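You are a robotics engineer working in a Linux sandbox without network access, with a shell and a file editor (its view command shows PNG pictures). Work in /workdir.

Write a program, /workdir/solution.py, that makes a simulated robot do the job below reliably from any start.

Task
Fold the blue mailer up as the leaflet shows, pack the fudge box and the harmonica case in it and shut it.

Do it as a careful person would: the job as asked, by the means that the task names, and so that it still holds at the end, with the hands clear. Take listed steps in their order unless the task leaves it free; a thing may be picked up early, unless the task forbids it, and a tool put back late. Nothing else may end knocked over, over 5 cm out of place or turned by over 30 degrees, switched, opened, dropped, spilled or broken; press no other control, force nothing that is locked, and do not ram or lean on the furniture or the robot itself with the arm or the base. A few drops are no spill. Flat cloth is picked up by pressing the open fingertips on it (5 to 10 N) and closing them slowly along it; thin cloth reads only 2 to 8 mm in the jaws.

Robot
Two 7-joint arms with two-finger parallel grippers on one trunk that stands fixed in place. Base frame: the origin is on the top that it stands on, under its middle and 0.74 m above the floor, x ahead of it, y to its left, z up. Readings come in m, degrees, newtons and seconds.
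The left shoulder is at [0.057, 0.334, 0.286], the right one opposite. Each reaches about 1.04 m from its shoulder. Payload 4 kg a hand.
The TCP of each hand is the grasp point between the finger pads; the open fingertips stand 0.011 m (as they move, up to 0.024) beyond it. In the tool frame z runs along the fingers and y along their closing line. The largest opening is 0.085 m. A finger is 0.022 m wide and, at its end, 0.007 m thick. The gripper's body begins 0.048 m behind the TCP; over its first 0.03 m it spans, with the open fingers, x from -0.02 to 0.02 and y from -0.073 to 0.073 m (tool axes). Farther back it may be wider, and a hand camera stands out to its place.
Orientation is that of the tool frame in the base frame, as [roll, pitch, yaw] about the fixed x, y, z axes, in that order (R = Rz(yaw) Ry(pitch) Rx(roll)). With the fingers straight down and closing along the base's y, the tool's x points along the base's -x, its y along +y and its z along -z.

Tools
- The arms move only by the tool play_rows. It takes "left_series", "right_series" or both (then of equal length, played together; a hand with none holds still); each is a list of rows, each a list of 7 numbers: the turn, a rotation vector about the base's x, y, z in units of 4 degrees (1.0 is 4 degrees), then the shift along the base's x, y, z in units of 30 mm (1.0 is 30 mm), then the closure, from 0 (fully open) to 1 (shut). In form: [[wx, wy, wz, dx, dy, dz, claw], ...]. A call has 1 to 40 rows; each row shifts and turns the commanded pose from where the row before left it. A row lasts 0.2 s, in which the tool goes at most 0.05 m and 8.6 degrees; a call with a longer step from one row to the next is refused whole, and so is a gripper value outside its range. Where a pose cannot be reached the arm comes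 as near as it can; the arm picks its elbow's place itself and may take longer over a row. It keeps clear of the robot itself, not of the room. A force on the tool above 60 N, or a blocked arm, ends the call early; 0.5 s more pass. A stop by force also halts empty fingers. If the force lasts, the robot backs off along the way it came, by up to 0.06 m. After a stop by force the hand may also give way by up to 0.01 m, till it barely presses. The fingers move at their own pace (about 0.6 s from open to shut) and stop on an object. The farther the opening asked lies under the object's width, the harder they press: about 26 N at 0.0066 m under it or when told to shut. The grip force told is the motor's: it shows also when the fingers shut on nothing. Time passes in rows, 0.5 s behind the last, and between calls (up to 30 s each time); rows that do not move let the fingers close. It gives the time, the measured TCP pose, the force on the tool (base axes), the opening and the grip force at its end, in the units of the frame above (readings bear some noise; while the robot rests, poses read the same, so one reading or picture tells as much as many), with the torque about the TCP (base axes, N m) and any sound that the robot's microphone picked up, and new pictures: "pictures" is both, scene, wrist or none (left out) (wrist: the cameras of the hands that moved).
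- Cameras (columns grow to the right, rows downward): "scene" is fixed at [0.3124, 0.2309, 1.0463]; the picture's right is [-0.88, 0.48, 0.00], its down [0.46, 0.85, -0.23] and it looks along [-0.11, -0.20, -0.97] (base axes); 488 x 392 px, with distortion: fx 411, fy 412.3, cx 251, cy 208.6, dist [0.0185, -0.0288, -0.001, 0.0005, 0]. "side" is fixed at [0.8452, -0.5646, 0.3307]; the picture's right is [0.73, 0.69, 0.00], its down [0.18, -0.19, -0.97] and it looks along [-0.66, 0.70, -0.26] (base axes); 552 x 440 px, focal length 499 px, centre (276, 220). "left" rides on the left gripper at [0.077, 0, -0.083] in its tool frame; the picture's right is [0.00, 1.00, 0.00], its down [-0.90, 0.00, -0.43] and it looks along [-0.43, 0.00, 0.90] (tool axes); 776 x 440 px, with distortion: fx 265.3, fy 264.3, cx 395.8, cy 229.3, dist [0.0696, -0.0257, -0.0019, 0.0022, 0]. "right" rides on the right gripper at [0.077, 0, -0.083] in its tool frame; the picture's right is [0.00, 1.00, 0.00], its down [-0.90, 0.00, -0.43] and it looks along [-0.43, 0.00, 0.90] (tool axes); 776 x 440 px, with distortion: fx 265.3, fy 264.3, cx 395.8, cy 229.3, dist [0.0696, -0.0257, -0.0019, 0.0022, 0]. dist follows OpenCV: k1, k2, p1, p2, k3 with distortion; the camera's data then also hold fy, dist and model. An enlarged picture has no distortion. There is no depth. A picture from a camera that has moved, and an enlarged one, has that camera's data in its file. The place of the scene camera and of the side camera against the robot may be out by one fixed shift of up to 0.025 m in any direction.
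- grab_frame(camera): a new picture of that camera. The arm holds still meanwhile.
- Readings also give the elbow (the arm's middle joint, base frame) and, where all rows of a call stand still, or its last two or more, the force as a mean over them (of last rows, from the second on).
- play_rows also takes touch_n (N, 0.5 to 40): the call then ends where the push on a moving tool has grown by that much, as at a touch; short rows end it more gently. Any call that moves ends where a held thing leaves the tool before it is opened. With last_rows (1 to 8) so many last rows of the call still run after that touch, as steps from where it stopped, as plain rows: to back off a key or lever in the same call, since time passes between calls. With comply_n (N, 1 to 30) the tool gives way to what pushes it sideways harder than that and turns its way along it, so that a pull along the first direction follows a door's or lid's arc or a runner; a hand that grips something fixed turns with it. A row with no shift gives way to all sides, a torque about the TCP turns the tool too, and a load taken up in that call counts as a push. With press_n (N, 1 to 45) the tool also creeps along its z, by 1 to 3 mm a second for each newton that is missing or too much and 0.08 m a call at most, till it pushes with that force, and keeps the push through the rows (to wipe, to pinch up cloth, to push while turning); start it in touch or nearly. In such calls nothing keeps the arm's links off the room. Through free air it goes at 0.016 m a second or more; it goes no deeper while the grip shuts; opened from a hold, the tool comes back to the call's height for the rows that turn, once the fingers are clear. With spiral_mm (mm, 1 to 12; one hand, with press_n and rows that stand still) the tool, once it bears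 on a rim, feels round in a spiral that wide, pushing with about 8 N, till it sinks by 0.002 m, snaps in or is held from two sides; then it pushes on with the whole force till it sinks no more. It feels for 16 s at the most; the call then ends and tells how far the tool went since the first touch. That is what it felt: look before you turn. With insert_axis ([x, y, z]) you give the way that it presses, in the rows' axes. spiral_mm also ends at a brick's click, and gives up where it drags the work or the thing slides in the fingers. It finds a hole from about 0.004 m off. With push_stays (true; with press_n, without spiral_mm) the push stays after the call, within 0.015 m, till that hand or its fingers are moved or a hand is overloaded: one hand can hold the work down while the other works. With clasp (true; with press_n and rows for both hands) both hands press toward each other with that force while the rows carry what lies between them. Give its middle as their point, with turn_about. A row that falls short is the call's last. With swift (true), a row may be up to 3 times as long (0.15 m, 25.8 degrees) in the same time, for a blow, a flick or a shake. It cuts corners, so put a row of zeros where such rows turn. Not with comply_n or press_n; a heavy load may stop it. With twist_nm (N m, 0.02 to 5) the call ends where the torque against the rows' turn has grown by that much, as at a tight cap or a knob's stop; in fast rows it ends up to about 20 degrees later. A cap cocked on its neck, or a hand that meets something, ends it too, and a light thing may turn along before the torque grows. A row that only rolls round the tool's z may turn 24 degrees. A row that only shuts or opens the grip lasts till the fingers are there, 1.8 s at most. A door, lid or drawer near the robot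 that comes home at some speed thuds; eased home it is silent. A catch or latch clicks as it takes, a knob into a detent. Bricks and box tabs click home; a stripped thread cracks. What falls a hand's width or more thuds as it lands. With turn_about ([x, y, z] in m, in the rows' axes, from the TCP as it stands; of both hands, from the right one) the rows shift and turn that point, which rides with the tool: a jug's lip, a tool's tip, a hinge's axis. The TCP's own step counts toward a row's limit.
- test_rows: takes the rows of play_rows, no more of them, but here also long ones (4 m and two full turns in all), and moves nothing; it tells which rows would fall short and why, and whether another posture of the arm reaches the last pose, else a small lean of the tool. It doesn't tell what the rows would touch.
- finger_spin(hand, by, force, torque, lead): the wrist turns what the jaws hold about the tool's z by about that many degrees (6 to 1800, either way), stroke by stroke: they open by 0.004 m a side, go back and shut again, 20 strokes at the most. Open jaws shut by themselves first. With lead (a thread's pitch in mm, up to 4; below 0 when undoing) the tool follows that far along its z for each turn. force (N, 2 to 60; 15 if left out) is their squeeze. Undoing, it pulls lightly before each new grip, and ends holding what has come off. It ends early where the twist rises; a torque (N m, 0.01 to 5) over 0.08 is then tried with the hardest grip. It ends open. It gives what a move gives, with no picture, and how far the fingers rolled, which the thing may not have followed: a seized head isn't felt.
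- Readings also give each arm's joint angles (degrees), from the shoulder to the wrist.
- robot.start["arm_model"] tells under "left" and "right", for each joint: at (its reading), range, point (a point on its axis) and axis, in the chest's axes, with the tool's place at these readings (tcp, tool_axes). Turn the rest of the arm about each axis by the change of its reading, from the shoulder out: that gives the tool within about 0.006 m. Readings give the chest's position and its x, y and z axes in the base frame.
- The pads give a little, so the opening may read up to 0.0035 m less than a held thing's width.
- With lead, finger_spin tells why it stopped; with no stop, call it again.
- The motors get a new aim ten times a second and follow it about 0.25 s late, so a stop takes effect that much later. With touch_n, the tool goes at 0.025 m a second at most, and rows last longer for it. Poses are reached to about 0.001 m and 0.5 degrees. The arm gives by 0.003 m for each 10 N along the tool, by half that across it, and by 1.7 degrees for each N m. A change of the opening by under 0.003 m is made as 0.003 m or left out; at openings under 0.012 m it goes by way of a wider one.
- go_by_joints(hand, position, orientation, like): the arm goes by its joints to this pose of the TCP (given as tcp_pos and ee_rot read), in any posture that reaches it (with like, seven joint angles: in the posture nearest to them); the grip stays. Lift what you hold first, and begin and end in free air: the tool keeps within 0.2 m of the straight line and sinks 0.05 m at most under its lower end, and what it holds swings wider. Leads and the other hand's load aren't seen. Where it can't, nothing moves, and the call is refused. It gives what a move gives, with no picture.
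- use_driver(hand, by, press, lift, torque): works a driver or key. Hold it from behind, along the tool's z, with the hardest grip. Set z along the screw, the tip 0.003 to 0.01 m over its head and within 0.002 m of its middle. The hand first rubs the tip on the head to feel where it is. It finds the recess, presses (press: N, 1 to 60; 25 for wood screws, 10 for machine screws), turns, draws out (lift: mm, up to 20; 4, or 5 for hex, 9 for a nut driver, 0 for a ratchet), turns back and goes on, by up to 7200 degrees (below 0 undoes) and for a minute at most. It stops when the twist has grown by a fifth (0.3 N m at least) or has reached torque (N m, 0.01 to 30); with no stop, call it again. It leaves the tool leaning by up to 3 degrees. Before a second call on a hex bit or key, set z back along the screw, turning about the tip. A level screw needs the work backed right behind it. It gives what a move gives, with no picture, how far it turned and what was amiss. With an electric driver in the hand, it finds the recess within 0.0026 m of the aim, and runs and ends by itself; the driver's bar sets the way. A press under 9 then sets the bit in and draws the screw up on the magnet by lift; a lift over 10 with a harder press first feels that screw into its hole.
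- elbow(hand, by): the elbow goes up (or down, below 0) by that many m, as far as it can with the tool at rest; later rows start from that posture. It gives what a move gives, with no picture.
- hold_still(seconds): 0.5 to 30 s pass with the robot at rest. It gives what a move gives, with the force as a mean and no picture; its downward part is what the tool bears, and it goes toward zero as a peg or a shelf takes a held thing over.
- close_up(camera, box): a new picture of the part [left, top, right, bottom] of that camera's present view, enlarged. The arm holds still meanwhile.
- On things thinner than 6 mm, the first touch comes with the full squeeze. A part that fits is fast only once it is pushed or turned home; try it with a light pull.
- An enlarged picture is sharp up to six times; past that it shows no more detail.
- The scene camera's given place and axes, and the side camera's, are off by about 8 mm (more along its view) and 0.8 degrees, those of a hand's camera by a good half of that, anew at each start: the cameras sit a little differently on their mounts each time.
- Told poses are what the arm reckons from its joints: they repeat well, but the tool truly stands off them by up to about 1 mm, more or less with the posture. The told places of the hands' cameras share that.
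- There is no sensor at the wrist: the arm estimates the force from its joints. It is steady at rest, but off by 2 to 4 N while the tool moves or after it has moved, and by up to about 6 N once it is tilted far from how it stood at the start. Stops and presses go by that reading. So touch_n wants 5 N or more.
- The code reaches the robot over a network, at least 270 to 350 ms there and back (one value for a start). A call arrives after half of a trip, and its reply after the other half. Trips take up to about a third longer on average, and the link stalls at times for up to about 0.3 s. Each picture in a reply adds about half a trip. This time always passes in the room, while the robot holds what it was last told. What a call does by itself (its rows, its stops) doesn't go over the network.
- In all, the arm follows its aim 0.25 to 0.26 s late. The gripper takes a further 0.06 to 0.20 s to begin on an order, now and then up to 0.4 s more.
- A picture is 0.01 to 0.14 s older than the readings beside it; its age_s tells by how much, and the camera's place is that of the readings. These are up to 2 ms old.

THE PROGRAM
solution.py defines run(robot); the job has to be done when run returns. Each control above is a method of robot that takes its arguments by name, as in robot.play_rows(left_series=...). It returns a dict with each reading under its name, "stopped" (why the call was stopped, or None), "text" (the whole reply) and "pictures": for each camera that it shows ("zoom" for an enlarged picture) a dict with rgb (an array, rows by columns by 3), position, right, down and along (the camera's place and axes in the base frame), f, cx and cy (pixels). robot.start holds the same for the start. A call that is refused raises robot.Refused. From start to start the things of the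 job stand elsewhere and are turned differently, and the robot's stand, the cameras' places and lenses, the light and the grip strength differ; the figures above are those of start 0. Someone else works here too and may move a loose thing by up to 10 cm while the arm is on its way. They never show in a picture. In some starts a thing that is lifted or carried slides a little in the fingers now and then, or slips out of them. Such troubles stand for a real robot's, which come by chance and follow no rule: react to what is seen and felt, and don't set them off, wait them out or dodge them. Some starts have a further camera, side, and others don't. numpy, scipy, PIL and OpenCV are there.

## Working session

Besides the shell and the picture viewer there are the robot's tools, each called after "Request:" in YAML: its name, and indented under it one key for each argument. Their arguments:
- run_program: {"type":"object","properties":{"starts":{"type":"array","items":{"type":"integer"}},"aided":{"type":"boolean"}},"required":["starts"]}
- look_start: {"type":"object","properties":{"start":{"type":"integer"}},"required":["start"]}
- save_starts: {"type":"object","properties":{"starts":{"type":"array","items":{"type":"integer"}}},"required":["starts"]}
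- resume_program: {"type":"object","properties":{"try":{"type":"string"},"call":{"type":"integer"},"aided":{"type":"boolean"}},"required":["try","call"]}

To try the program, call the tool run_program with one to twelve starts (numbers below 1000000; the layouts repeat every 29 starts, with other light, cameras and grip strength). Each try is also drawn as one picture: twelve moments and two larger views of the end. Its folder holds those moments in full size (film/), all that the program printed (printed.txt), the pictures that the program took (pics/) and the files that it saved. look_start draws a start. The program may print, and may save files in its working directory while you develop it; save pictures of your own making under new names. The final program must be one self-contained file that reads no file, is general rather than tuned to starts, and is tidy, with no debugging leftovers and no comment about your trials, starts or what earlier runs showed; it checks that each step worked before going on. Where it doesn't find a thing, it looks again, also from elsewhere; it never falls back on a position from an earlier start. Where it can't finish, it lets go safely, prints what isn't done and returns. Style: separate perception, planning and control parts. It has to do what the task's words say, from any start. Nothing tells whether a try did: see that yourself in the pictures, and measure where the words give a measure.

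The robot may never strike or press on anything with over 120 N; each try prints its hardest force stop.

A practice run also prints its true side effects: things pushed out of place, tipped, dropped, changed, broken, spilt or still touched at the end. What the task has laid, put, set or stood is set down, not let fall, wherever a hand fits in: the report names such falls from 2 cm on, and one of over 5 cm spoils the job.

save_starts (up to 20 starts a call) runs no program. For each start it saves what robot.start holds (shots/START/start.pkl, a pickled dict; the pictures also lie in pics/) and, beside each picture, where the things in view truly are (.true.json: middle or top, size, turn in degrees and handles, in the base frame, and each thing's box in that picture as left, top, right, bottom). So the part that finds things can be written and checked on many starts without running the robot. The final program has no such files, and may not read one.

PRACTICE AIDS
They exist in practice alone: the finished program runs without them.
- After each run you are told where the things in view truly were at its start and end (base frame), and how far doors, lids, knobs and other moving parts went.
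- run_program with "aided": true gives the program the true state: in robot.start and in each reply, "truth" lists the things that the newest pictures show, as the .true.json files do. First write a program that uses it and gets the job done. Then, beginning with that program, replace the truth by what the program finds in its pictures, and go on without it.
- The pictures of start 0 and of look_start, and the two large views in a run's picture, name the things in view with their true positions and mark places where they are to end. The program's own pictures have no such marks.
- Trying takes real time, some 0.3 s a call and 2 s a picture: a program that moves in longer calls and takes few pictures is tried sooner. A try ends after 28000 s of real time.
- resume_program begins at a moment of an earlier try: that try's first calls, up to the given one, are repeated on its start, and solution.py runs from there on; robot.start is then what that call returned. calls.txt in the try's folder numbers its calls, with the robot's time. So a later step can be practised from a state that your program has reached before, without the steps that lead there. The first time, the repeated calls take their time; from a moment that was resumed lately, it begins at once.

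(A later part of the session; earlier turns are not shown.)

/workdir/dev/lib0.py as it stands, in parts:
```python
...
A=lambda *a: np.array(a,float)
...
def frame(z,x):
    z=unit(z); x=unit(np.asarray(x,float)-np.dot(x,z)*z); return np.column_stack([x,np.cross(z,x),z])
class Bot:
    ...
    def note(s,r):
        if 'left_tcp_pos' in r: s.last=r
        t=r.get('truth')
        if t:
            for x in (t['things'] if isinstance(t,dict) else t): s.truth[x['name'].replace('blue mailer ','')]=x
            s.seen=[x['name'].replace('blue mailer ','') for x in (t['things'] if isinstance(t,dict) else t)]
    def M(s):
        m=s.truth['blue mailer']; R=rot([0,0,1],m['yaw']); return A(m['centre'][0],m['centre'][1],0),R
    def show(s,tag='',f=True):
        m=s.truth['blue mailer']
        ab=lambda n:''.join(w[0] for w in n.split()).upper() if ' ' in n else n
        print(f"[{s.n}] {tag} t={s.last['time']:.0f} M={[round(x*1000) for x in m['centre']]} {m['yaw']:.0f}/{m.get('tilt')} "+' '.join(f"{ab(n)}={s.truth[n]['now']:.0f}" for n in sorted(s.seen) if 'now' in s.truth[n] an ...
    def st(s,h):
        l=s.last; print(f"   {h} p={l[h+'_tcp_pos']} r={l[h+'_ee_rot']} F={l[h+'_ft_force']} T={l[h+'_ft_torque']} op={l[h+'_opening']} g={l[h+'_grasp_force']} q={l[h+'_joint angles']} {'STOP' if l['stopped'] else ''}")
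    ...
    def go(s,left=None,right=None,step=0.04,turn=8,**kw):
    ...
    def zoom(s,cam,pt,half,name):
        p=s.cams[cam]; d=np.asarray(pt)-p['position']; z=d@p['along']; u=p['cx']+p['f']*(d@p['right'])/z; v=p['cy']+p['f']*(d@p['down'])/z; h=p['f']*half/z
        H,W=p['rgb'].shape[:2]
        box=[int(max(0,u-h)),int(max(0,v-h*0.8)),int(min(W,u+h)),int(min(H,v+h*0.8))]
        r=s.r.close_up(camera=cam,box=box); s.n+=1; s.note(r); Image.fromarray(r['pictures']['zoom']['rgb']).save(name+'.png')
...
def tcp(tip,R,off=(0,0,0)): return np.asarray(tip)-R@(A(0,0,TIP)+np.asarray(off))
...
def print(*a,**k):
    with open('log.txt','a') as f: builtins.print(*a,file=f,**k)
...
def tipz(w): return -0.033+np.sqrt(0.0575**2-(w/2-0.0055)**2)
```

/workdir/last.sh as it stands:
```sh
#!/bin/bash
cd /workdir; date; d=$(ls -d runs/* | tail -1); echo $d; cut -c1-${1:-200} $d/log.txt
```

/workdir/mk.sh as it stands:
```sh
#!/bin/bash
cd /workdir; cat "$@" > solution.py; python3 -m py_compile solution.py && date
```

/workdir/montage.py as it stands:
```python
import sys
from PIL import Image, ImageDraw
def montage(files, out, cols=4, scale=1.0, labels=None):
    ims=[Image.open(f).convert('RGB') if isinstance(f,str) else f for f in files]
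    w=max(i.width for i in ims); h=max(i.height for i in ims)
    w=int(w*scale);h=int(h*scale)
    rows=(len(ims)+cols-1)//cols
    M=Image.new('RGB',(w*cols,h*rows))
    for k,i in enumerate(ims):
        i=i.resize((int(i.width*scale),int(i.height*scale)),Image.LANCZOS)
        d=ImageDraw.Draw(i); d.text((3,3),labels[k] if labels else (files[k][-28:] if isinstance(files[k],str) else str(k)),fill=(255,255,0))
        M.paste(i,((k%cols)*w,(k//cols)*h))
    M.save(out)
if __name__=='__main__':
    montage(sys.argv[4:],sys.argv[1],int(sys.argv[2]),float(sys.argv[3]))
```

Request:
run_program:
  starts: [12]
  aided: true

```text
start 12: the program ran to its end; ended at 43 s after 26 calls; force stops 0; side effects: gift box is still touched; picture: runs/012_start12/film.png
truly, at the start (base frame, m): blue mailer middle [0.217, -0.021, 0.002], turned 88.0 degrees; fudge box middle [0.185, -0.355, 0.011], turned 39.0 degrees; blue mailer inside top [0.213, -0.021, 0.003], turned 88.0 degrees; harmonica case middle [0.286, 0.326, 0.011], turned 147.0 degrees; blue mailer left front ear middle [0.299, -0.132, 0.002], turned to -0.0 degrees (shut 90.0, open 0.0); blue mailer right front ear middle [0.305, 0.085, 0.002], turned to -0.0 degrees (shut 90.0, open 0.0); blue mailer left inner wall middle [0.212, -0.213, 0.002], turned to 0.0 degrees (shut 90.0, open 0.0); blue mailer left wall top middle [0.213, -0.178, 0.002], turned to 0.0 degrees (shut 90.0, open 0.0); blue mailer right inner wall middle [0.223, 0.171, 0.002], turned to 0.0 degrees (shut 90.0, open 0.0); blue mailer right wall top middle [0.222, 0.136, 0.002], turned to 0.0 degrees (shut 90.0, open 0.0); blue mailer right outer wall middle [0.221, 0.1, 0.002], turned to -0.0 degrees (shut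 90.0, open 0.0); blue mailer front wall middle [0.303, -0.024, 0.002], turned to 0.0 degrees (shut 90.0, open 0.0); blue mailer left outer wall middle [0.214, -0.142, 0.002], turned to -0.0 degrees (shut 90.0, open 0.0); blue mailer right back ear middle [0.135, 0.09, 0.002], turned to 0.0 degrees (shut 90.0, open 0.0); blue mailer left back ear middle [0.129, -0.127, 0.002], turned to 0.0 degrees (shut 90.0, open 0.0)
truly, at the end (base frame, m): blue mailer middle [0.216, -0.022, 0.002], turned 87.0 degrees; fudge box middle [0.185, -0.355, 0.011], turned 39.0 degrees; blue mailer inside top [0.212, -0.022, 0.003], turned 87.0 degrees; harmonica case middle [0.286, 0.326, 0.011], turned 147.0 degrees; blue mailer right outer wall middle [0.221, 0.099, 0.002], turned to 0.1 degrees (shut 90.0, open 0.0); blue mailer right back ear middle [0.136, 0.091, 0.002], turned to 0.1 degrees (shut 90.0, open 0.0); blue mailer left front ear middle [0.296, -0.134, 0.002], turned to 0.0 degrees (shut 90.0, open 0.0); blue mailer front wall middle [0.302, -0.026, 0.002], turned to 1.0 degrees (shut 90.0, open 0.0); blue mailer right wall top middle [0.223, 0.135, 0.002], turned to -0.0 degrees (shut 90.0, open 0.0); blue mailer back wall middle [0.129, -0.018, 0.002], turned to 0.0 degrees (shut 90.0, open 0.0); blue mailer right inner wall middle [0.225, 0.17, 0.002], turned to -0.0 degrees (shut 90.0, open 0.0); blue mailer right front ear middle [0.306, 0.083, 0.002], turned to 0.0 degrees (shut 90.0, open 0.0); blue mailer left outer wall middle [0.211, -0.143, 0.002], turned to -0.0 degrees (shut 90.0, open 0.0); blue mailer right lid wing middle [0.049, 0.087, 0.002], turned to 0.0 degrees (shut 90.0, open 0.0); blue mailer left wall top middle [0.209, -0.179, 0.002], turned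 to -0.0 degrees (shut 90.0, open 0.0); blue mailer lid middle [0.045, -0.014, 0.002], turned to -0.0 degrees (shut 90.0, open 0.0)
truly, parts that move: blue mailer left front ear turns from 90 (shut) to 0 (open) degrees: -0 at the start, -0 to -0 on the way, 0 at the end; blue mailer right front ear turns from 90 (shut) to 0 (open) degrees: -0 at the start, -0 to -0 on the way, 0 at the end; blue mailer left inner wall turns from 90 (shut) to 0 (open) degrees: 0 at the start, 0 to 0 on the way, 0 at the end; blue mailer left wall top turns from 90 (shut) to 0 (open) degrees: 0 at the start, 0 to 0 on the way, -0 at the end; blue mailer right inner wall turns from 90 (shut) to 0 (open) degrees: 0 at the start, 0 to 0 on the way, -0 at the end; blue mailer right wall top turns from 90 (shut) to 0 (open) degrees: 0 at the start, 0 to 0 on the way, -0 at the end; blue mailer right outer wall turns from 90 (shut) to 0 (open) degrees: -0 at the start, -0 to 0.1 on the way, 0.1 at the end; blue mailer front wall turns from 90 (shut) to 0 (open) degrees: 0 at the start, 0 to 1.3 on the way, 1 at the end
```

```bash
cd /workdir; ./last.sh 190; d=$(ls -d runs/* | tail -1); python3 montage.py v/a.png 3 0.8 $d/z*.png
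```

```text
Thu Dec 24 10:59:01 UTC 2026
runs/012_start12
[0] start t=0 M=[217, -21, 2] 88/0    l p=[432.7, 156.0, 303.5] F=[0.0, 0.0, 0.0] | r p=[454.8, -296.8, 244.7] F=[0.0, 0.0, 0.0]
[2]  t=6 M=[217, -21, 2] 88/0    l p=[186.3, 55.1, 27.5] F=[-2.8, -0.7, 17.8] | r p=[321.7, -84.4, 75.3] F=[-1.5, 1.5, -1.1]
   right p=[0.3217, -0.0844, 0.0753] r=[169.8, 0.0, -92.2] F=[-1.5, 1.5, -1.1] T=[-0.17, -0.12, 0.06] op=0.0504 g=0.1 q=[-6.7, 72.6, -88.3, 112.4, 64.5, 79.2, 165.1] 
   STOP stopped in row 6 (right hand): the force on the tool changed by as muc
tilt 35 edge z at touch 0.0027826136653152714
[5] edge t=12 M=[217, -21, 2] 88/0    l p=[186.3, 55.1, 27.4] F=[-2.7, -0.5, 20.6] | r p=[323.8, -84.2, 34.6] F=[3.9, 1.1, 3.5]
[7] lift3 t=14 M=[217, -21, 2] 88/0    l p=[186.3, 55.0, 27.4] F=[-2.7, -0.4, 20.6] | r p=[321.8, -84.3, 37.1] F=[1.9, 2.7, -0.3]
[8] lift8 t=16 M=[217, -21, 2] 88/0    l p=[186.4, 55.0, 27.4] F=[-2.7, -0.4, 20.6] | r p=[321.8, -84.3, 42.2] F=[2.1, 3.3, -2.3]
[9] lift15 t=18 M=[217, -21, 2] 88/0    l p=[186.4, 55.0, 27.4] F=[-2.6, -0.5, 20.7] | r p=[320.6, -83.8, 49.7] F=[0.8, 3.6, -2.4]
[10] off t=18 M=[217, -21, 2] 88/0    l p=[186.4, 55.0, 27.4] F=[-2.6, -0.5, 20.5] | r p=[332.1, -84.7, 49.9] F=[-1.3, 3.1, -0.4]
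   STOP stopped in row 6 (right hand): the force on the tool changed by as muc
tilt 22 edge z at touch 0.0017781973387037478
[13] edge t=24 M=[217, -21, 2] 88/0    l p=[186.4, 55.0, 27.4] F=[-2.5, -0.5, 20.6] | r p=[316.3, -84.8, 32.1] F=[4.3, 1.5, 5.1]
[15] lift3 t=26 M=[217, -21, 2] 88/0    l p=[186.4, 55.0, 27.4] F=[-2.6, -0.4, 20.7] | r p=[315.0, -84.7, 33.2] F=[1.7, 2.6, -0.4]
[16] lift8 t=28 M=[217, -21, 2] 88/0    l p=[186.4, 55.0, 27.4] F=[-2.5, -0.5, 20.7] | r p=[314.8, -84.8, 38.1] F=[0.7, 1.6, -1.5]
[17] lift15 t=30 M=[217, -21, 2] 88/0    l p=[186.4, 55.0, 27.4] F=[-2.5, -0.4, 20.7] | r p=[312.5, -84.6, 46.0] F=[0.6, 1.1, -1.7]
[18] off t=31 M=[217, -21, 2] 88/0    l p=[186.5, 55.0, 27.4] F=[-2.5, -0.3, 20.7] | r p=[324.5, -85.2, 45.5] F=[-1.6, 3.0, 0.8]
   STOP stopped in row 7 (right hand): the force on the tool changed by as muc
tilt 10 edge z at touch 0.0005867248854661451
[21] edge t=37 M=[217, -21, 2] 88/0    l p=[186.5, 55.0, 27.4] F=[-2.5, -0.4, 20.5] | r p=[311.4, -83.7, 25.6] F=[6.5, 0.7, 2.0]
[23] lift3 t=39 M=[216, -22, 2] 88/0 FW=1   l p=[186.4, 54.9, 27.4] F=[-2.6, -0.5, 20.3] | r p=[310.2, -84.5, 27.1] F=[4.9, 0.3, 0.0]
[24] lift8 t=40 M=[216, -22, 2] 87/0 FW=1   l p=[186.4, 54.9, 27.4] F=[-2.7, -0.6, 20.5] | r p=[309.1, -83.7, 33.6] F=[0.6, 1.5, -2.1]
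[25] lift15 t=42 M=[216, -22, 2] 87/0 FW=1   l p=[186.4, 54.9, 27.4] F=[-2.6, -0.6, 20.5] | r p=[307.4, -83.8, 41.0] F=[0.8, 1.1, -1.1]
[26] off t=43 M=[216, -22, 2] 87/0 FW=1   l p=[186.4, 54.9, 27.4] F=[-2.7, -0.6, 20.4] | r p=[319.5, -84.4, 41.1] F=[-0.2, 1.4, -2.0]
```

View /workdir/v/a.png

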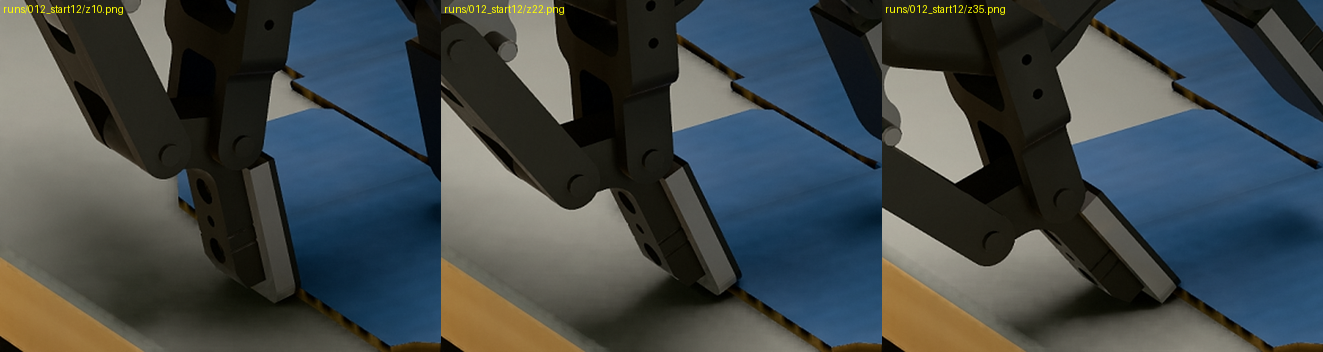

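```bash
cd /workdir; cat > dev/e6.py <<'E'
def run(robot):
    b=Bot(robot); b.cams=robot.start['pictures']; b.show('start')
    o,R=b.M(); W=lambda x,y,z:o+R@A(x,y,z)
    s,c=sd,cd
    w=0.03; cl=1-w/0.085
    D=frame(R@A(0,-s(14),-c(14)),R@A(0,1,0))
    def pose(t,p):
        T=frame(R@A(0,s(t),-c(t)),R@A(-1,0,0)); sg=-np.sign(T[:,1]@R[:,1])
        return (p-T@A(0,sg*w/2,tipz(w)),T,cl)
    X=-0.03
    b.go(left=[(tcp(W(0.0,0.03,0.15),D),D,1),(tcp(W(0.0,0.03,0.008),D),D,1)],right=[pose(7,W(X,-0.128,0.2)),pose(7,W(X,-0.128,0.02))])
    r=b.go(left=[(None,)]*6,press_n=32,push_stays=True); b.show(); b.st('right')
    L=0.064; t=7
    b.go(right=pose(t,W(X,-0.128,-0.006)),step=0.002,touch_n=5); 
    q=b.pose('right')[0]-A(0,0,0.0005); print('tilt',t,'edge z at touch',(b.pose('right')[0]-pose(t,W(0,0,0))[0])[2])
    b.go(right=[(q,),(q+R@A(0,0.0145,0),)]+[(None,)]*3,step=0.002); b.show('edge')
    q=b.cmd['right'][0]
    for a in (2,4,8,15,25):
        b.go(right=[(q+R@A(0,L*(1-c(a)),L*s(a)),)]+[(None,)]*2,step=0.003); b.show(f'lift{a}')
    b.zoom('side',W(-0.03,-0.1,0.025),0.06,f'z{t}')
    b.go(right=[(b.cmd['right'][0]+R@A(0,-0.015,0),)]); b.show('off')
    if b.truth['front wall']['now']<6: return
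    def at(a,r=0.05):
        return pose(max(45,a-45),W(-0.065,-0.054-r*c(a)-0.0015*s(a),0.0015+r*s(a)-0.0015*c(a)))
    b.go(right=[pose(45,W(-0.065,-0.14,0.02)),pose(45,W(-0.065,-0.13,0.006)),pose(45,W(-0.065,-0.108,0.006))]); b.show('under')
    w=0.0; cl=1
    for a in (30,45,60,75,90):
        b.go(right=[at(a,0.05)]+[(None,)]*2,step=0.005); b.show(f'fold{a}')
        if a in (45,90):
            b.go(right=[at(x) for x in range(a-10,a-45,-10) if x>10]+[(None,)]*2,step=0.01); b.show(f'  back')
            b.go(right=[at(x) for x in range(a-30,a,10) if x>10],step=0.01)
E
./mk.sh dev/lib0.py dev/e6.py
```

```text
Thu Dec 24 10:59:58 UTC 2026
```

Request:
run_program:
  starts: [12]
  aided: true

```text
start 12: the program ran to its end; ended at 22 s after 11 calls; force stops 0; side effects: gift box is still touched; picture: runs/013_start12/film.png
truly, at the start (base frame, m): blue mailer middle [0.217, -0.021, 0.002], turned 88.0 degrees; fudge box middle [0.185, -0.355, 0.011], turned 39.0 degrees; blue mailer inside top [0.213, -0.021, 0.003], turned 88.0 degrees; harmonica case middle [0.286, 0.326, 0.011], turned 147.0 degrees; blue mailer left front ear middle [0.299, -0.132, 0.002], turned to -0.0 degrees (shut 90.0, open 0.0); blue mailer right front ear middle [0.305, 0.085, 0.002], turned to -0.0 degrees (shut 90.0, open 0.0); blue mailer left inner wall middle [0.212, -0.213, 0.002], turned to 0.0 degrees (shut 90.0, open 0.0); blue mailer left wall top middle [0.213, -0.178, 0.002], turned to 0.0 degrees (shut 90.0, open 0.0); blue mailer right inner wall middle [0.223, 0.171, 0.002], turned to 0.0 degrees (shut 90.0, open 0.0); blue mailer right wall top middle [0.222, 0.136, 0.002], turned to 0.0 degrees (shut 90.0, open 0.0); blue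 mailer right outer wall middle [0.221, 0.1, 0.002], turned to -0.0 degrees (shut 90.0, open 0.0); blue mailer front wall middle [0.303, -0.024, 0.002], turned to 0.0 degrees (shut 90.0, open 0.0); blue mailer left outer wall middle [0.214, -0.142, 0.002], turned to -0.0 degrees (shut 90.0, open 0.0); blue mailer right back ear middle [0.135, 0.09, 0.002], turned to 0.0 degrees (shut 90.0, open 0.0); blue mailer left back ear middle [0.129, -0.127, 0.002], turned to 0.0 degrees (shut 90.0, open 0.0)
truly, at the end (base frame, m): blue mailer middle [0.217, -0.022, 0.002], turned 88.0 degrees; fudge box middle [0.185, -0.355, 0.011], turned 39.0 degrees; blue mailer inside top [0.213, -0.021, 0.003], turned 88.0 degrees; harmonica case middle [0.286, 0.326, 0.011], turned 147.0 degrees; blue mailer back wall middle [0.131, -0.019, 0.002], turned to 0.1 degrees (shut 90.0, open 0.0); blue mailer front wall middle [0.303, -0.024, 0.003], turned to 2.4 degrees (shut 90.0, open 0.0); blue mailer left front ear middle [0.299, -0.133, 0.003], turned to -0.0 degrees (shut 90.0, open 0.0); blue mailer right back ear middle [0.135, 0.09, 0.002], turned to 0.0 degrees (shut 90.0, open 0.0); blue mailer left back ear middle [0.129, -0.128, 0.002], turned to 0.0 degrees (shut 90.0, open 0.0); blue mailer right outer wall middle [0.221, 0.099, 0.002], turned to 0.0 degrees (shut 90.0, open 0.0); blue mailer left outer wall middle [0.214, -0.143, 0.002], turned to 0.0 degrees (shut 90.0, open 0.0); blue mailer lid middle [0.046, -0.016, 0.002], turned to -0.0 degrees (shut 90.0, open 0.0); blue mailer right front ear middle [0.306, 0.085, 0.003], turned to -0.0 degrees (shut 90.0, open 0.0); blue mailer right wall top middle [0.222, 0.135, 0.002], turned to -0.0 degrees (shut 90.0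, open 0.0); blue mailer left wall top middle [0.213, -0.178, 0.002], turned to -0.0 degrees (shut 90.0, open 0.0); blue mailer right lid wing middle [0.049, 0.084, 0.002], turned to -0.0 degrees (shut 90.0, open 0.0)
truly, parts that move: blue mailer left front ear turns from 90 (shut) to 0 (open) degrees: -0 at the start, -0 to -0 on the way, -0 at the end; blue mailer right front ear turns from 90 (shut) to 0 (open) degrees: -0 at the start, -0 to -0 on the way, -0 at the end; blue mailer left inner wall turns from 90 (shut) to 0 (open) degrees: 0 at the start, 0 to 0 on the way, 0 at the end; blue mailer left wall top turns from 90 (shut) to 0 (open) degrees: 0 at the start, 0 to 0 on the way, -0 at the end; blue mailer right inner wall turns from 90 (shut) to 0 (open) degrees: 0 at the start, 0 to 0 on the way, 0 at the end; blue mailer right wall top turns from 90 (shut) to 0 (open) degrees: 0 at the start, 0 to 0 on the way, -0 at the end; blue mailer right outer wall turns from 90 (shut) to 0 (open) degrees: -0 at the start, -0 to -0 on the way, 0 at the end; blue mailer front wall turns from 90 (shut) to 0 (open) degrees: 0 at the start, 0 to 14.1 on the way, 2.4 at the end
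```

```bash
cd /workdir; ./last.sh 190
```

```text
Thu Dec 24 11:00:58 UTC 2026
runs/013_start12
[0] start t=0 M=[217, -21, 2] 88/0    l p=[432.7, 156.0, 303.5] F=[0.0, 0.0, 0.0] | r p=[454.8, -296.8, 244.7] F=[0.0, 0.0, 0.0]
[2]  t=6 M=[217, -21, 2] 88/0    l p=[182.6, -19.3, 28.0] F=[-5.1, 5.4, 31.8] | r p=[332.6, -55.2, 45.7] F=[-1.2, 0.8, -1.0]
   right p=[0.3326, -0.0552, 0.0457] r=[173.1, -0.2, -92.0] F=[-1.2, 0.8, -1.0] T=[-0.06, -0.21, -0.12] op=0.03 g=0.0 q=[-1.3, 73.6, -83.4, 110.6, 69.9, 76.3, 162.6] 
   STOP stopped in row 12 (right hand): the force on the tool changed by as mu
tilt 7 edge z at touch 0.0006389014946450063
[4] edge t=13 M=[217, -21, 2] 88/0    l p=[182.7, -19.5, 28.0] F=[-4.9, 5.2, 31.6] | r p=[321.5, -54.8, 25.7] F=[7.4, 0.6, -0.8]
[5] lift2 t=14 M=[217, -21, 2] 88/0 FW=1   l p=[182.7, -19.6, 28.0] F=[-5.0, 5.2, 31.6] | r p=[321.4, -54.9, 26.9] F=[7.5, -0.6, -1.3]
[6] lift4 t=15 M=[217, -21, 2] 88/0 FW=3   l p=[182.7, -19.6, 28.0] F=[-5.1, 5.1, 31.7] | r p=[321.4, -55.0, 29.0] F=[7.0, 0.0, -2.1]
[7] lift8 t=17 M=[217, -21, 2] 88/0 FW=7   l p=[182.7, -19.6, 28.0] F=[-5.0, 5.1, 31.5] | r p=[320.7, -55.1, 33.4] F=[6.5, 0.8, -2.4]
[8] lift15 t=19 M=[217, -21, 2] 88/0 FW=14   l p=[182.7, -19.7, 28.0] F=[-5.0, 5.0, 31.6] | r p=[319.4, -55.0, 41.1] F=[6.9, 0.6, -3.0]
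[9] lift25 t=21 M=[217, -22, 2] 88/0 FW=2   l p=[182.7, -19.7, 28.0] F=[-5.1, 4.9, 31.4] | r p=[312.3, -54.9, 52.1] F=[0.2, 1.5, -1.2]
[11] off t=22 M=[217, -22, 2] 88/0 FW=2   l p=[182.7, -19.8, 28.0] F=[-4.9, 4.7, 31.4] | r p=[327.2, -55.1, 52.1] F=[-0.6, 2.1, 0.2]
```

```bash
cd /workdir; cat > dev/e6.py <<'E'
def run(robot):
    b=Bot(robot); b.cams=robot.start['pictures']; b.show('start')
    o,R=b.M(); W=lambda x,y,z:o+R@A(x,y,z)
    s,c=sd,cd
    w=0.03; cl=1-w/0.085
    D=frame(R@A(0,-s(10),-c(10)),R@A(0,1,0))
    def pose(t,p):
        T=frame(R@A(0,s(t),-c(t)),R@A(-1,0,0)); sg=-np.sign(T[:,1]@R[:,1])
        return (p-T@A(0,sg*w/2,tipz(w)),T,cl)
    X=-0.03
    b.go(left=[(tcp(W(0.0,0.03,0.15),D),D,1),(tcp(W(0.0,0.03,0.008),D),D,1)],right=[pose(3,W(X,-0.128,0.2)),pose(3,W(X,-0.128,0.015))])
    r=b.go(left=[(None,)]*6,press_n=32,push_stays=True); b.show()
    L=0.064; t=3
    b.go(right=pose(t,W(X,-0.128,-0.006)),step=0.002,touch_n=5); 
    q=b.pose('right')[0]-A(0,0,0.0005); print('tilt',t,'edge z at touch',(b.pose('right')[0]-pose(t,W(0,0,0))[0])[2])
    b.go(right=[(q,),(q+R@A(0,0.018,0),)]+[(None,)]*3,step=0.002); b.show('edge')
    q=b.cmd['right'][0]; Lc=L-0.006
    for a in (4,8,15,20,25,30,35):
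        b.go(right=[(q+R@A(0,Lc*(1-c(a)),Lc*s(a)),)]+[(None,)]*2,step=0.003); b.show(f'lift{a}')
    b.go(right=[(b.cmd['right'][0]+R@A(0,-0.025,0),)]); b.show('off')
    if b.truth['front wall']['now']<6: return
    b.go(left=[(tcp(W(0.0,0.03,0.02),D),D,1),(tcp(W(0.075,0.03,0.02),D),D,1),(tcp(W(0.075,0.03,0.008),D),D,1)])
    r=b.go(left=[(None,)]*6,press_n=25,push_stays=True); b.show()
    def at(a,r=0.05):
        return pose(max(35,a-60),W(-0.065,-0.054-r*c(a)-0.0015*s(a),0.0015+r*s(a)-0.0015*c(a)))
    w=0.014; cl=1
    b.go(right=[pose(35,W(-0.065,-0.14,0.02)),pose(35,W(-0.065,-0.13,0.007)),pose(35,W(-0.065,-0.112,0.007))]); b.show('under')
    w=-0.014
    for a in (30,45,60,75,90,105,120,135):
        b.go(right=[at(a,0.05)]+[(None,)]*2,step=0.005); b.show(f'fold{a}')
        if a in (45,90,105,120,135):
            b.go(right=[at(x) for x in range(a-10,a-55,-10) if x>10]+[(None,)]*2,step=0.01); b.show(f'  back')
            if a<135: b.go(right=[at(x) for x in range(a-40,a,10) if x>10],step=0.01)
    for k in range(3):
        b.note(robot.hold_still(seconds=5)); b.show('wait')
    b.zoom('side',W(-0.03,-0.06,0.04),0.12,f'z{t}')
E
./mk.sh dev/lib0.py dev/e6.py
```

```text
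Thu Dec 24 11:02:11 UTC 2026
```

Request:
run_program:
  starts: [12]
  aided: true

```text
start 12: the program ran to its end; ended at 25 s after 12 calls; force stops 0; side effects: gift box is still touched; picture: runs/014_start12/film.png
truly, at the start (base frame, m): blue mailer middle [0.217, -0.021, 0.002], turned 88.0 degrees; fudge box middle [0.185, -0.355, 0.011], turned 39.0 degrees; blue mailer inside top [0.213, -0.021, 0.003], turned 88.0 degrees; harmonica case middle [0.286, 0.326, 0.011], turned 147.0 degrees; blue mailer left front ear middle [0.299, -0.132, 0.002], turned to -0.0 degrees (shut 90.0, open 0.0); blue mailer right front ear middle [0.305, 0.085, 0.002], turned to -0.0 degrees (shut 90.0, open 0.0); blue mailer left inner wall middle [0.212, -0.213, 0.002], turned to 0.0 degrees (shut 90.0, open 0.0); blue mailer left wall top middle [0.213, -0.178, 0.002], turned to 0.0 degrees (shut 90.0, open 0.0); blue mailer right inner wall middle [0.223, 0.171, 0.002], turned to 0.0 degrees (shut 90.0, open 0.0); blue mailer right wall top middle [0.222, 0.136, 0.002], turned to 0.0 degrees (shut 90.0, open 0.0); blue mailer right outer wall middle [0.221, 0.1, 0.002], turned to -0.0 degrees (shut 90.0, open 0.0); blue mailer front wall middle [0.303, -0.024, 0.002], turned to 0.0 degrees (shut 90.0, open 0.0); blue mailer left outer wall middle [0.214, -0.142, 0.002], turned to -0.0 degrees (shut 90.0, open 0.0); blue mailer right back ear middle [0.135, 0.09, 0.002], turned to 0.0 degrees (shut 90.0, open 0.0); blue mailer left back ear middle [0.129, -0.127, 0.002], turned to 0.0 degrees (shut 90.0, open 0.0)
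truly, at the end (base frame, m): blue mailer middle [0.218, -0.021, 0.002], turned 88.0 degrees; fudge box middle [0.185, -0.355, 0.011], turned 39.0 degrees; blue mailer inside top [0.214, -0.021, 0.003], turned 88.0 degrees; harmonica case middle [0.286, 0.326, 0.011], turned 147.0 degrees; blue mailer back wall middle [0.131, -0.019, 0.002], turned to 0.0 degrees (shut 90.0, open 0.0); blue mailer front wall middle [0.304, -0.024, 0.002], turned to -0.0 degrees (shut 90.0, open 0.0); blue mailer left front ear middle [0.3, -0.133, 0.002], turned to 0.0 degrees (shut 90.0, open 0.0); blue mailer right back ear middle [0.136, 0.09, 0.002], turned to 0.0 degrees (shut 90.0, open 0.0); blue mailer left back ear middle [0.129, -0.128, 0.002], turned to 0.0 degrees (shut 90.0, open 0.0); blue mailer right outer wall middle [0.221, 0.099, 0.002], turned to 0.0 degrees (shut 90.0, open 0.0); blue mailer left outer wall middle [0.214, -0.142, 0.002], turned to 0.0 degrees (shut 90.0, open 0.0); blue mailer lid middle [0.046, -0.017, 0.002], turned to -0.0 degrees (shut 90.0, open 0.0); blue mailer right front ear middle [0.306, 0.085, 0.002], turned to 0.0 degrees (shut 90.0, open 0.0); blue mailer right wall top middle [0.222, 0.135, 0.002], turned to -0.0 degrees (shut 90.0, open 0.0); blue mailer left wall top middle [0.213, -0.178, 0.002], turned to -0.0 degrees (shut 90.0, open 0.0); blue mailer right lid wing middle [0.049, 0.084, 0.002], turned to -0.0 degrees (shut 90.0, open 0.0)
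truly, parts that move: blue mailer left front ear turns from 90 (shut) to 0 (open) degrees: -0 at the start, -0 to -0 on the way, 0 at the end; blue mailer right front ear turns from 90 (shut) to 0 (open) degrees: -0 at the start, -0 to -0 on the way, 0 at the end; blue mailer left inner wall turns from 90 (shut) to 0 (open) degrees: 0 at the start, 0 to 0 on the way, 0 at the end; blue mailer left wall top turns from 90 (shut) to 0 (open) degrees: 0 at the start, 0 to 0 on the way, -0 at the end; blue mailer right inner wall turns from 90 (shut) to 0 (open) degrees: 0 at the start, 0 to 0 on the way, 0 at the end; blue mailer right wall top turns from 90 (shut) to 0 (open) degrees: 0 at the start, 0 to 0 on the way, -0 at the end; blue mailer right outer wall turns from 90 (shut) to 0 (open) degrees: -0 at the start, -0 to -0 on the way, 0 at the end; blue mailer front wall turns from 90 (shut) to 0 (open) degrees: 0 at the start, 0 to 0 on the way, -0 at the end
```

```bash
cd /workdir; ./last.sh 190 | sed 's/l p=[^|]*|//'
```

```text
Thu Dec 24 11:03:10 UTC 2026
runs/014_start12
[0] start t=0 M=[217, -21, 2] 88/0     r p=[454.8, -296.8, 244.7] F=[0.0, 0.0, 0.0]
[2]  t=6 M=[217, -21, 2] 88/0     r p=[330.2, -54.1, 39.4] F=[-0.9, 0.3, -0.9]
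   STOP stopped in row 10 (right hand): the force on the tool changed by as mu
tilt 3 edge z at touch 0.0008376665810903294
[4] edge t=12 M=[217, -21, 2] 88/0     r p=[313.9, -53.4, 27.1] F=[2.9, -0.5, 3.7]
[5] lift4 t=14 M=[217, -21, 2] 88/0     r p=[312.2, -53.1, 28.6] F=[-0.5, 0.1, -0.7]
[6] lift8 t=15 M=[217, -21, 2] 88/0     r p=[312.1, -53.1, 32.6] F=[-0.5, 1.4, -1.6]
[7] lift15 t=17 M=[217, -21, 2] 88/0     r p=[310.1, -52.8, 39.4] F=[0.1, 1.8, -1.7]
[8] lift20 t=19 M=[217, -21, 2] 88/0     r p=[308.6, -53.1, 44.2] F=[0.1, 1.0, -1.4]
[9] lift25 t=20 M=[217, -21, 2] 88/0     r p=[306.3, -53.6, 48.8] F=[-0.1, 1.1, -1.4]
[10] lift30 t=22 M=[217, -21, 2] 88/0     r p=[304.4, -53.8, 53.4] F=[-0.2, 2.3, -0.6]
[11] lift35 t=24 M=[217, -21, 2] 88/0     r p=[301.2, -53.7, 57.6] F=[-0.4, 1.3, -1.0]
[12] off t=24 M=[218, -21, 2] 88/0     r p=[326.9, -54.4, 57.4] F=[-0.8, 1.2, -0.2]
```

```bash
cd /workdir; cat > dev/vis0.py <<'E'
import numpy as np, cv2, pickle, json
from PIL import Image
def project(cam,P):
    P=np.asarray(P,float); d=P-np.asarray(cam['position']); z=d@np.asarray(cam['along']); x=d@np.asarray(cam['right'])/z; y=d@np.asarray(cam['down'])/z
    if 'dist' in cam:
        k1,k2,p1,p2,k3=cam['dist']; r2=np.minimum(x*x+y*y,4); f=1+k1*r2+k2*r2**2+k3*r2**3
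        x,y=x*f+2*p1*x*y+p2*(r2+2*x*x), y*f+p1*(r2+2*y*y)+2*p2*x*y
    return np.stack([cam['cx']+cam['f']*x,cam['cy']+cam.get('fy',cam['f'])*y],-1)
def ortho(cam,x0,x1,y0,y1,res,z=0):
    X,Y=np.meshgrid(np.arange(x0,x1,res),np.arange(y0,y1,res),indexing='ij')
    uv=project(cam,np.stack([X,Y,np.full_like(X,z)],-1)).astype(np.float32)
    return cv2.remap(cam['rgb'],uv[...,0],uv[...,1],cv2.INTER_LINEAR)
def load(i): return pickle.load(open(f'/workdir/shots/{i}/start.pkl','rb'))
def truth(i): return {x['name']:x for x in json.load(open(f'/workdir/shots/{i}/pics/000_scene.true.json'))['things']}
E
cat > dev/t1.py <<'E'
import sys; sys.path[:0]=['/workdir','/workdir/dev']
from vis0 import *; from montage import montage
ims=[]
for i in range(29):
    im=ortho(load(i)['pictures']['scene'],-0.2,0.55,-0.55,0.6,0.003)
    im=np.clip(im*(110/np.percentile(im[im.sum(2)>0],55)),0,255).astype(np.uint8)
    for x in (0,0.1,0.2,0.3,0.4): im[int((x+0.2)/0.003),::4]=(255,255,0)
    for y in (-0.33,0,0.33): im[::4,int((y+0.55)/0.003)]=(255,255,0)
    ims.append(Image.fromarray(im))
montage(ims,'/workdir/v/a.png',5,1.0,[str(i) for i in range(29)])
E
python3 dev/t1.py
```

```text
(no output)
```

View /workdir/v/a.png

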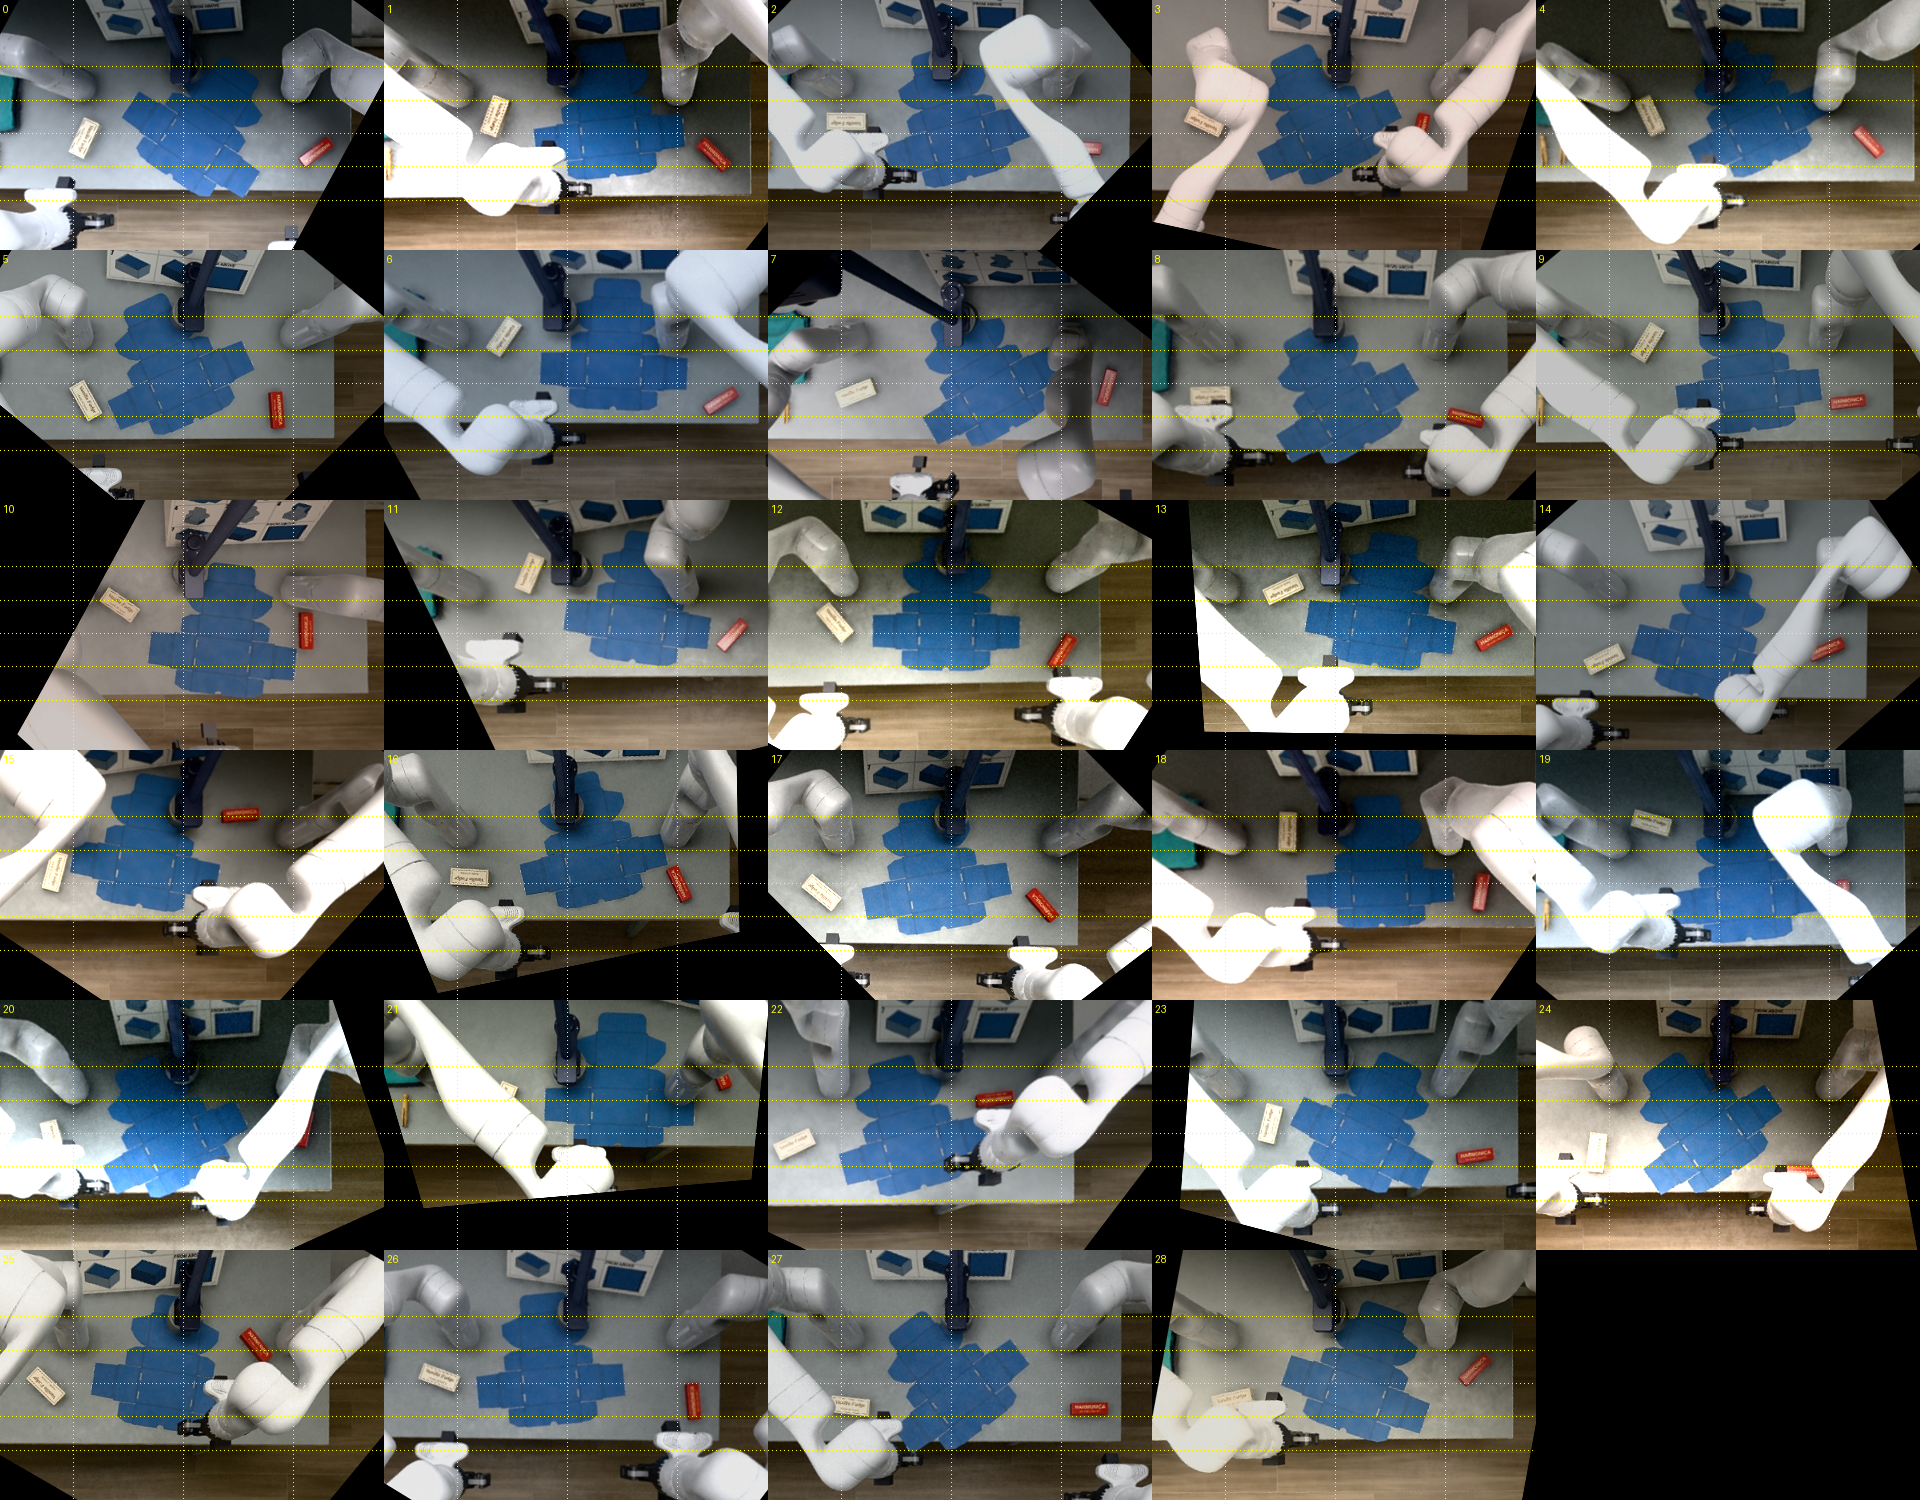

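```bash
cd /workdir; sed -i 's/w=0.03; cl/w=0.055; cl/; s/pose(3,W/pose(6,W/g; s/L=0.064; t=3/L=0.064; t=6/; s/q=b.pose(.right.)\[0\]-A(0,0,0.0005)/q=b.pose("right")[0]-A(0,0,0.0012)/; s/-s(10),-c(10)/-s(14),-c(14)/' dev/e6.py; ./mk.sh dev/lib0.py dev/e6.py
```

```text
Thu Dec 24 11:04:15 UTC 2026
```

Request:
run_program:
  starts: [12]
  aided: true

```text
start 12: the program ran to its end; ended at 82 s after 36 calls; force stops 0; side effects: gift box is still touched; picture: runs/015_start12/film.png
truly, at the start (base frame, m): blue mailer middle [0.217, -0.021, 0.002], turned 88.0 degrees; fudge box middle [0.185, -0.355, 0.011], turned 39.0 degrees; blue mailer inside top [0.213, -0.021, 0.003], turned 88.0 degrees; harmonica case middle [0.286, 0.326, 0.011], turned 147.0 degrees; blue mailer left front ear middle [0.299, -0.132, 0.002], turned to -0.0 degrees (shut 90.0, open 0.0); blue mailer right front ear middle [0.305, 0.085, 0.002], turned to -0.0 degrees (shut 90.0, open 0.0); blue mailer left inner wall middle [0.212, -0.213, 0.002], turned to 0.0 degrees (shut 90.0, open 0.0); blue mailer left wall top middle [0.213, -0.178, 0.002], turned to 0.0 degrees (shut 90.0, open 0.0); blue mailer right inner wall middle [0.223, 0.171, 0.002], turned to 0.0 degrees (shut 90.0, open 0.0); blue mailer right wall top middle [0.222, 0.136, 0.002], turned to 0.0 degrees (shut 90.0, open 0.0); blue mailer right outer wall middle [0.221, 0.1, 0.002], turned to -0.0 degrees (shut 90.0, open 0.0); blue mailer front wall middle [0.303, -0.024, 0.002], turned to 0.0 degrees (shut 90.0, open 0.0); blue mailer left outer wall middle [0.214, -0.142, 0.002], turned to -0.0 degrees (shut 90.0, open 0.0); blue mailer right back ear middle [0.135, 0.09, 0.002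], turned to 0.0 degrees (shut 90.0, open 0.0); blue mailer left back ear middle [0.129, -0.127, 0.002], turned to 0.0 degrees (shut 90.0, open 0.0)
truly, at the end (base frame, m): blue mailer middle [0.217, -0.01, 0.002], turned 88.0 degrees; fudge box middle [0.185, -0.355, 0.011], turned 39.0 degrees; blue mailer inside top [0.213, -0.01, 0.003], turned 88.0 degrees; harmonica case middle [0.286, 0.326, 0.011], turned 147.0 degrees; blue mailer left front ear middle [0.297, -0.122, 0.005], turned to 0.1 degrees (shut 90.0, open 0.0); blue mailer right outer wall middle [0.222, 0.111, 0.002], turned to 0.1 degrees (shut 90.0, open 0.0); blue mailer right back ear middle [0.137, 0.102, 0.002], turned to 0.1 degrees (shut 90.0, open 0.0); blue mailer back wall middle [0.131, -0.007, 0.002], turned to 0.1 degrees (shut 90.0, open 0.0); blue mailer front wall middle [0.303, -0.014, 0.005], turned to 6.8 degrees (shut 90.0, open 0.0); blue mailer right wall top middle [0.224, 0.146, 0.002], turned to 0.0 degrees (shut 90.0, open 0.0); blue mailer left outer wall middle [0.212, -0.131, 0.002], turned to 0.2 degrees (shut 90.0, open 0.0); blue mailer left wall top middle [0.211, -0.167, 0.002], turned to -0.1 degrees (shut 90.0, open 0.0); blue mailer right front ear middle [0.307, 0.095, 0.005], turned to 0.1 degrees (shut 90.0, open 0.0); blue mailer right inner wall middle [0.225, 0.182, 0.002], turned to 0.0 degrees (shut 90.0, open 0.0); blue mailer right lid wing middle [0.05, 0.098, 0.002], turned to 0.0 degrees (shut 90.0, open 0.0); blue mailer left inner wall middle [0.209, -0.202, 0.002], turned to -0.0 degrees (shut 90.0, open 0.0)
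truly, parts that move: blue mailer left front ear turns from 90 (shut) to 0 (open) degrees: -0 at the start, -0 to 0.1 on the way, 0.1 at the end; blue mailer right front ear turns from 90 (shut) to 0 (open) degrees: -0 at the start, -0 to 0.1 on the way, 0.1 at the end; blue mailer left inner wall turns from 90 (shut) to 0 (open) degrees: 0 at the start, 0 to 0 on the way, -0 at the end; blue mailer left wall top turns from 90 (shut) to 0 (open) degrees: 0 at the start, -0.1 to 0 on the way, -0.1 at the end; blue mailer right inner wall turns from 90 (shut) to 0 (open) degrees: 0 at the start, 0 to 0 on the way, 0 at the end; blue mailer right wall top turns from 90 (shut) to 0 (open) degrees: 0 at the start, 0 to 0 on the way, 0 at the end; blue mailer right outer wall turns from 90 (shut) to 0 (open) degrees: -0 at the start, -0 to 0.1 on the way, 0.1 at the end; blue mailer front wall turns from 90 (shut) to 0 (open) degrees: 0 at the start, 0 to 31.2 on the way, 6.8 at the end
```

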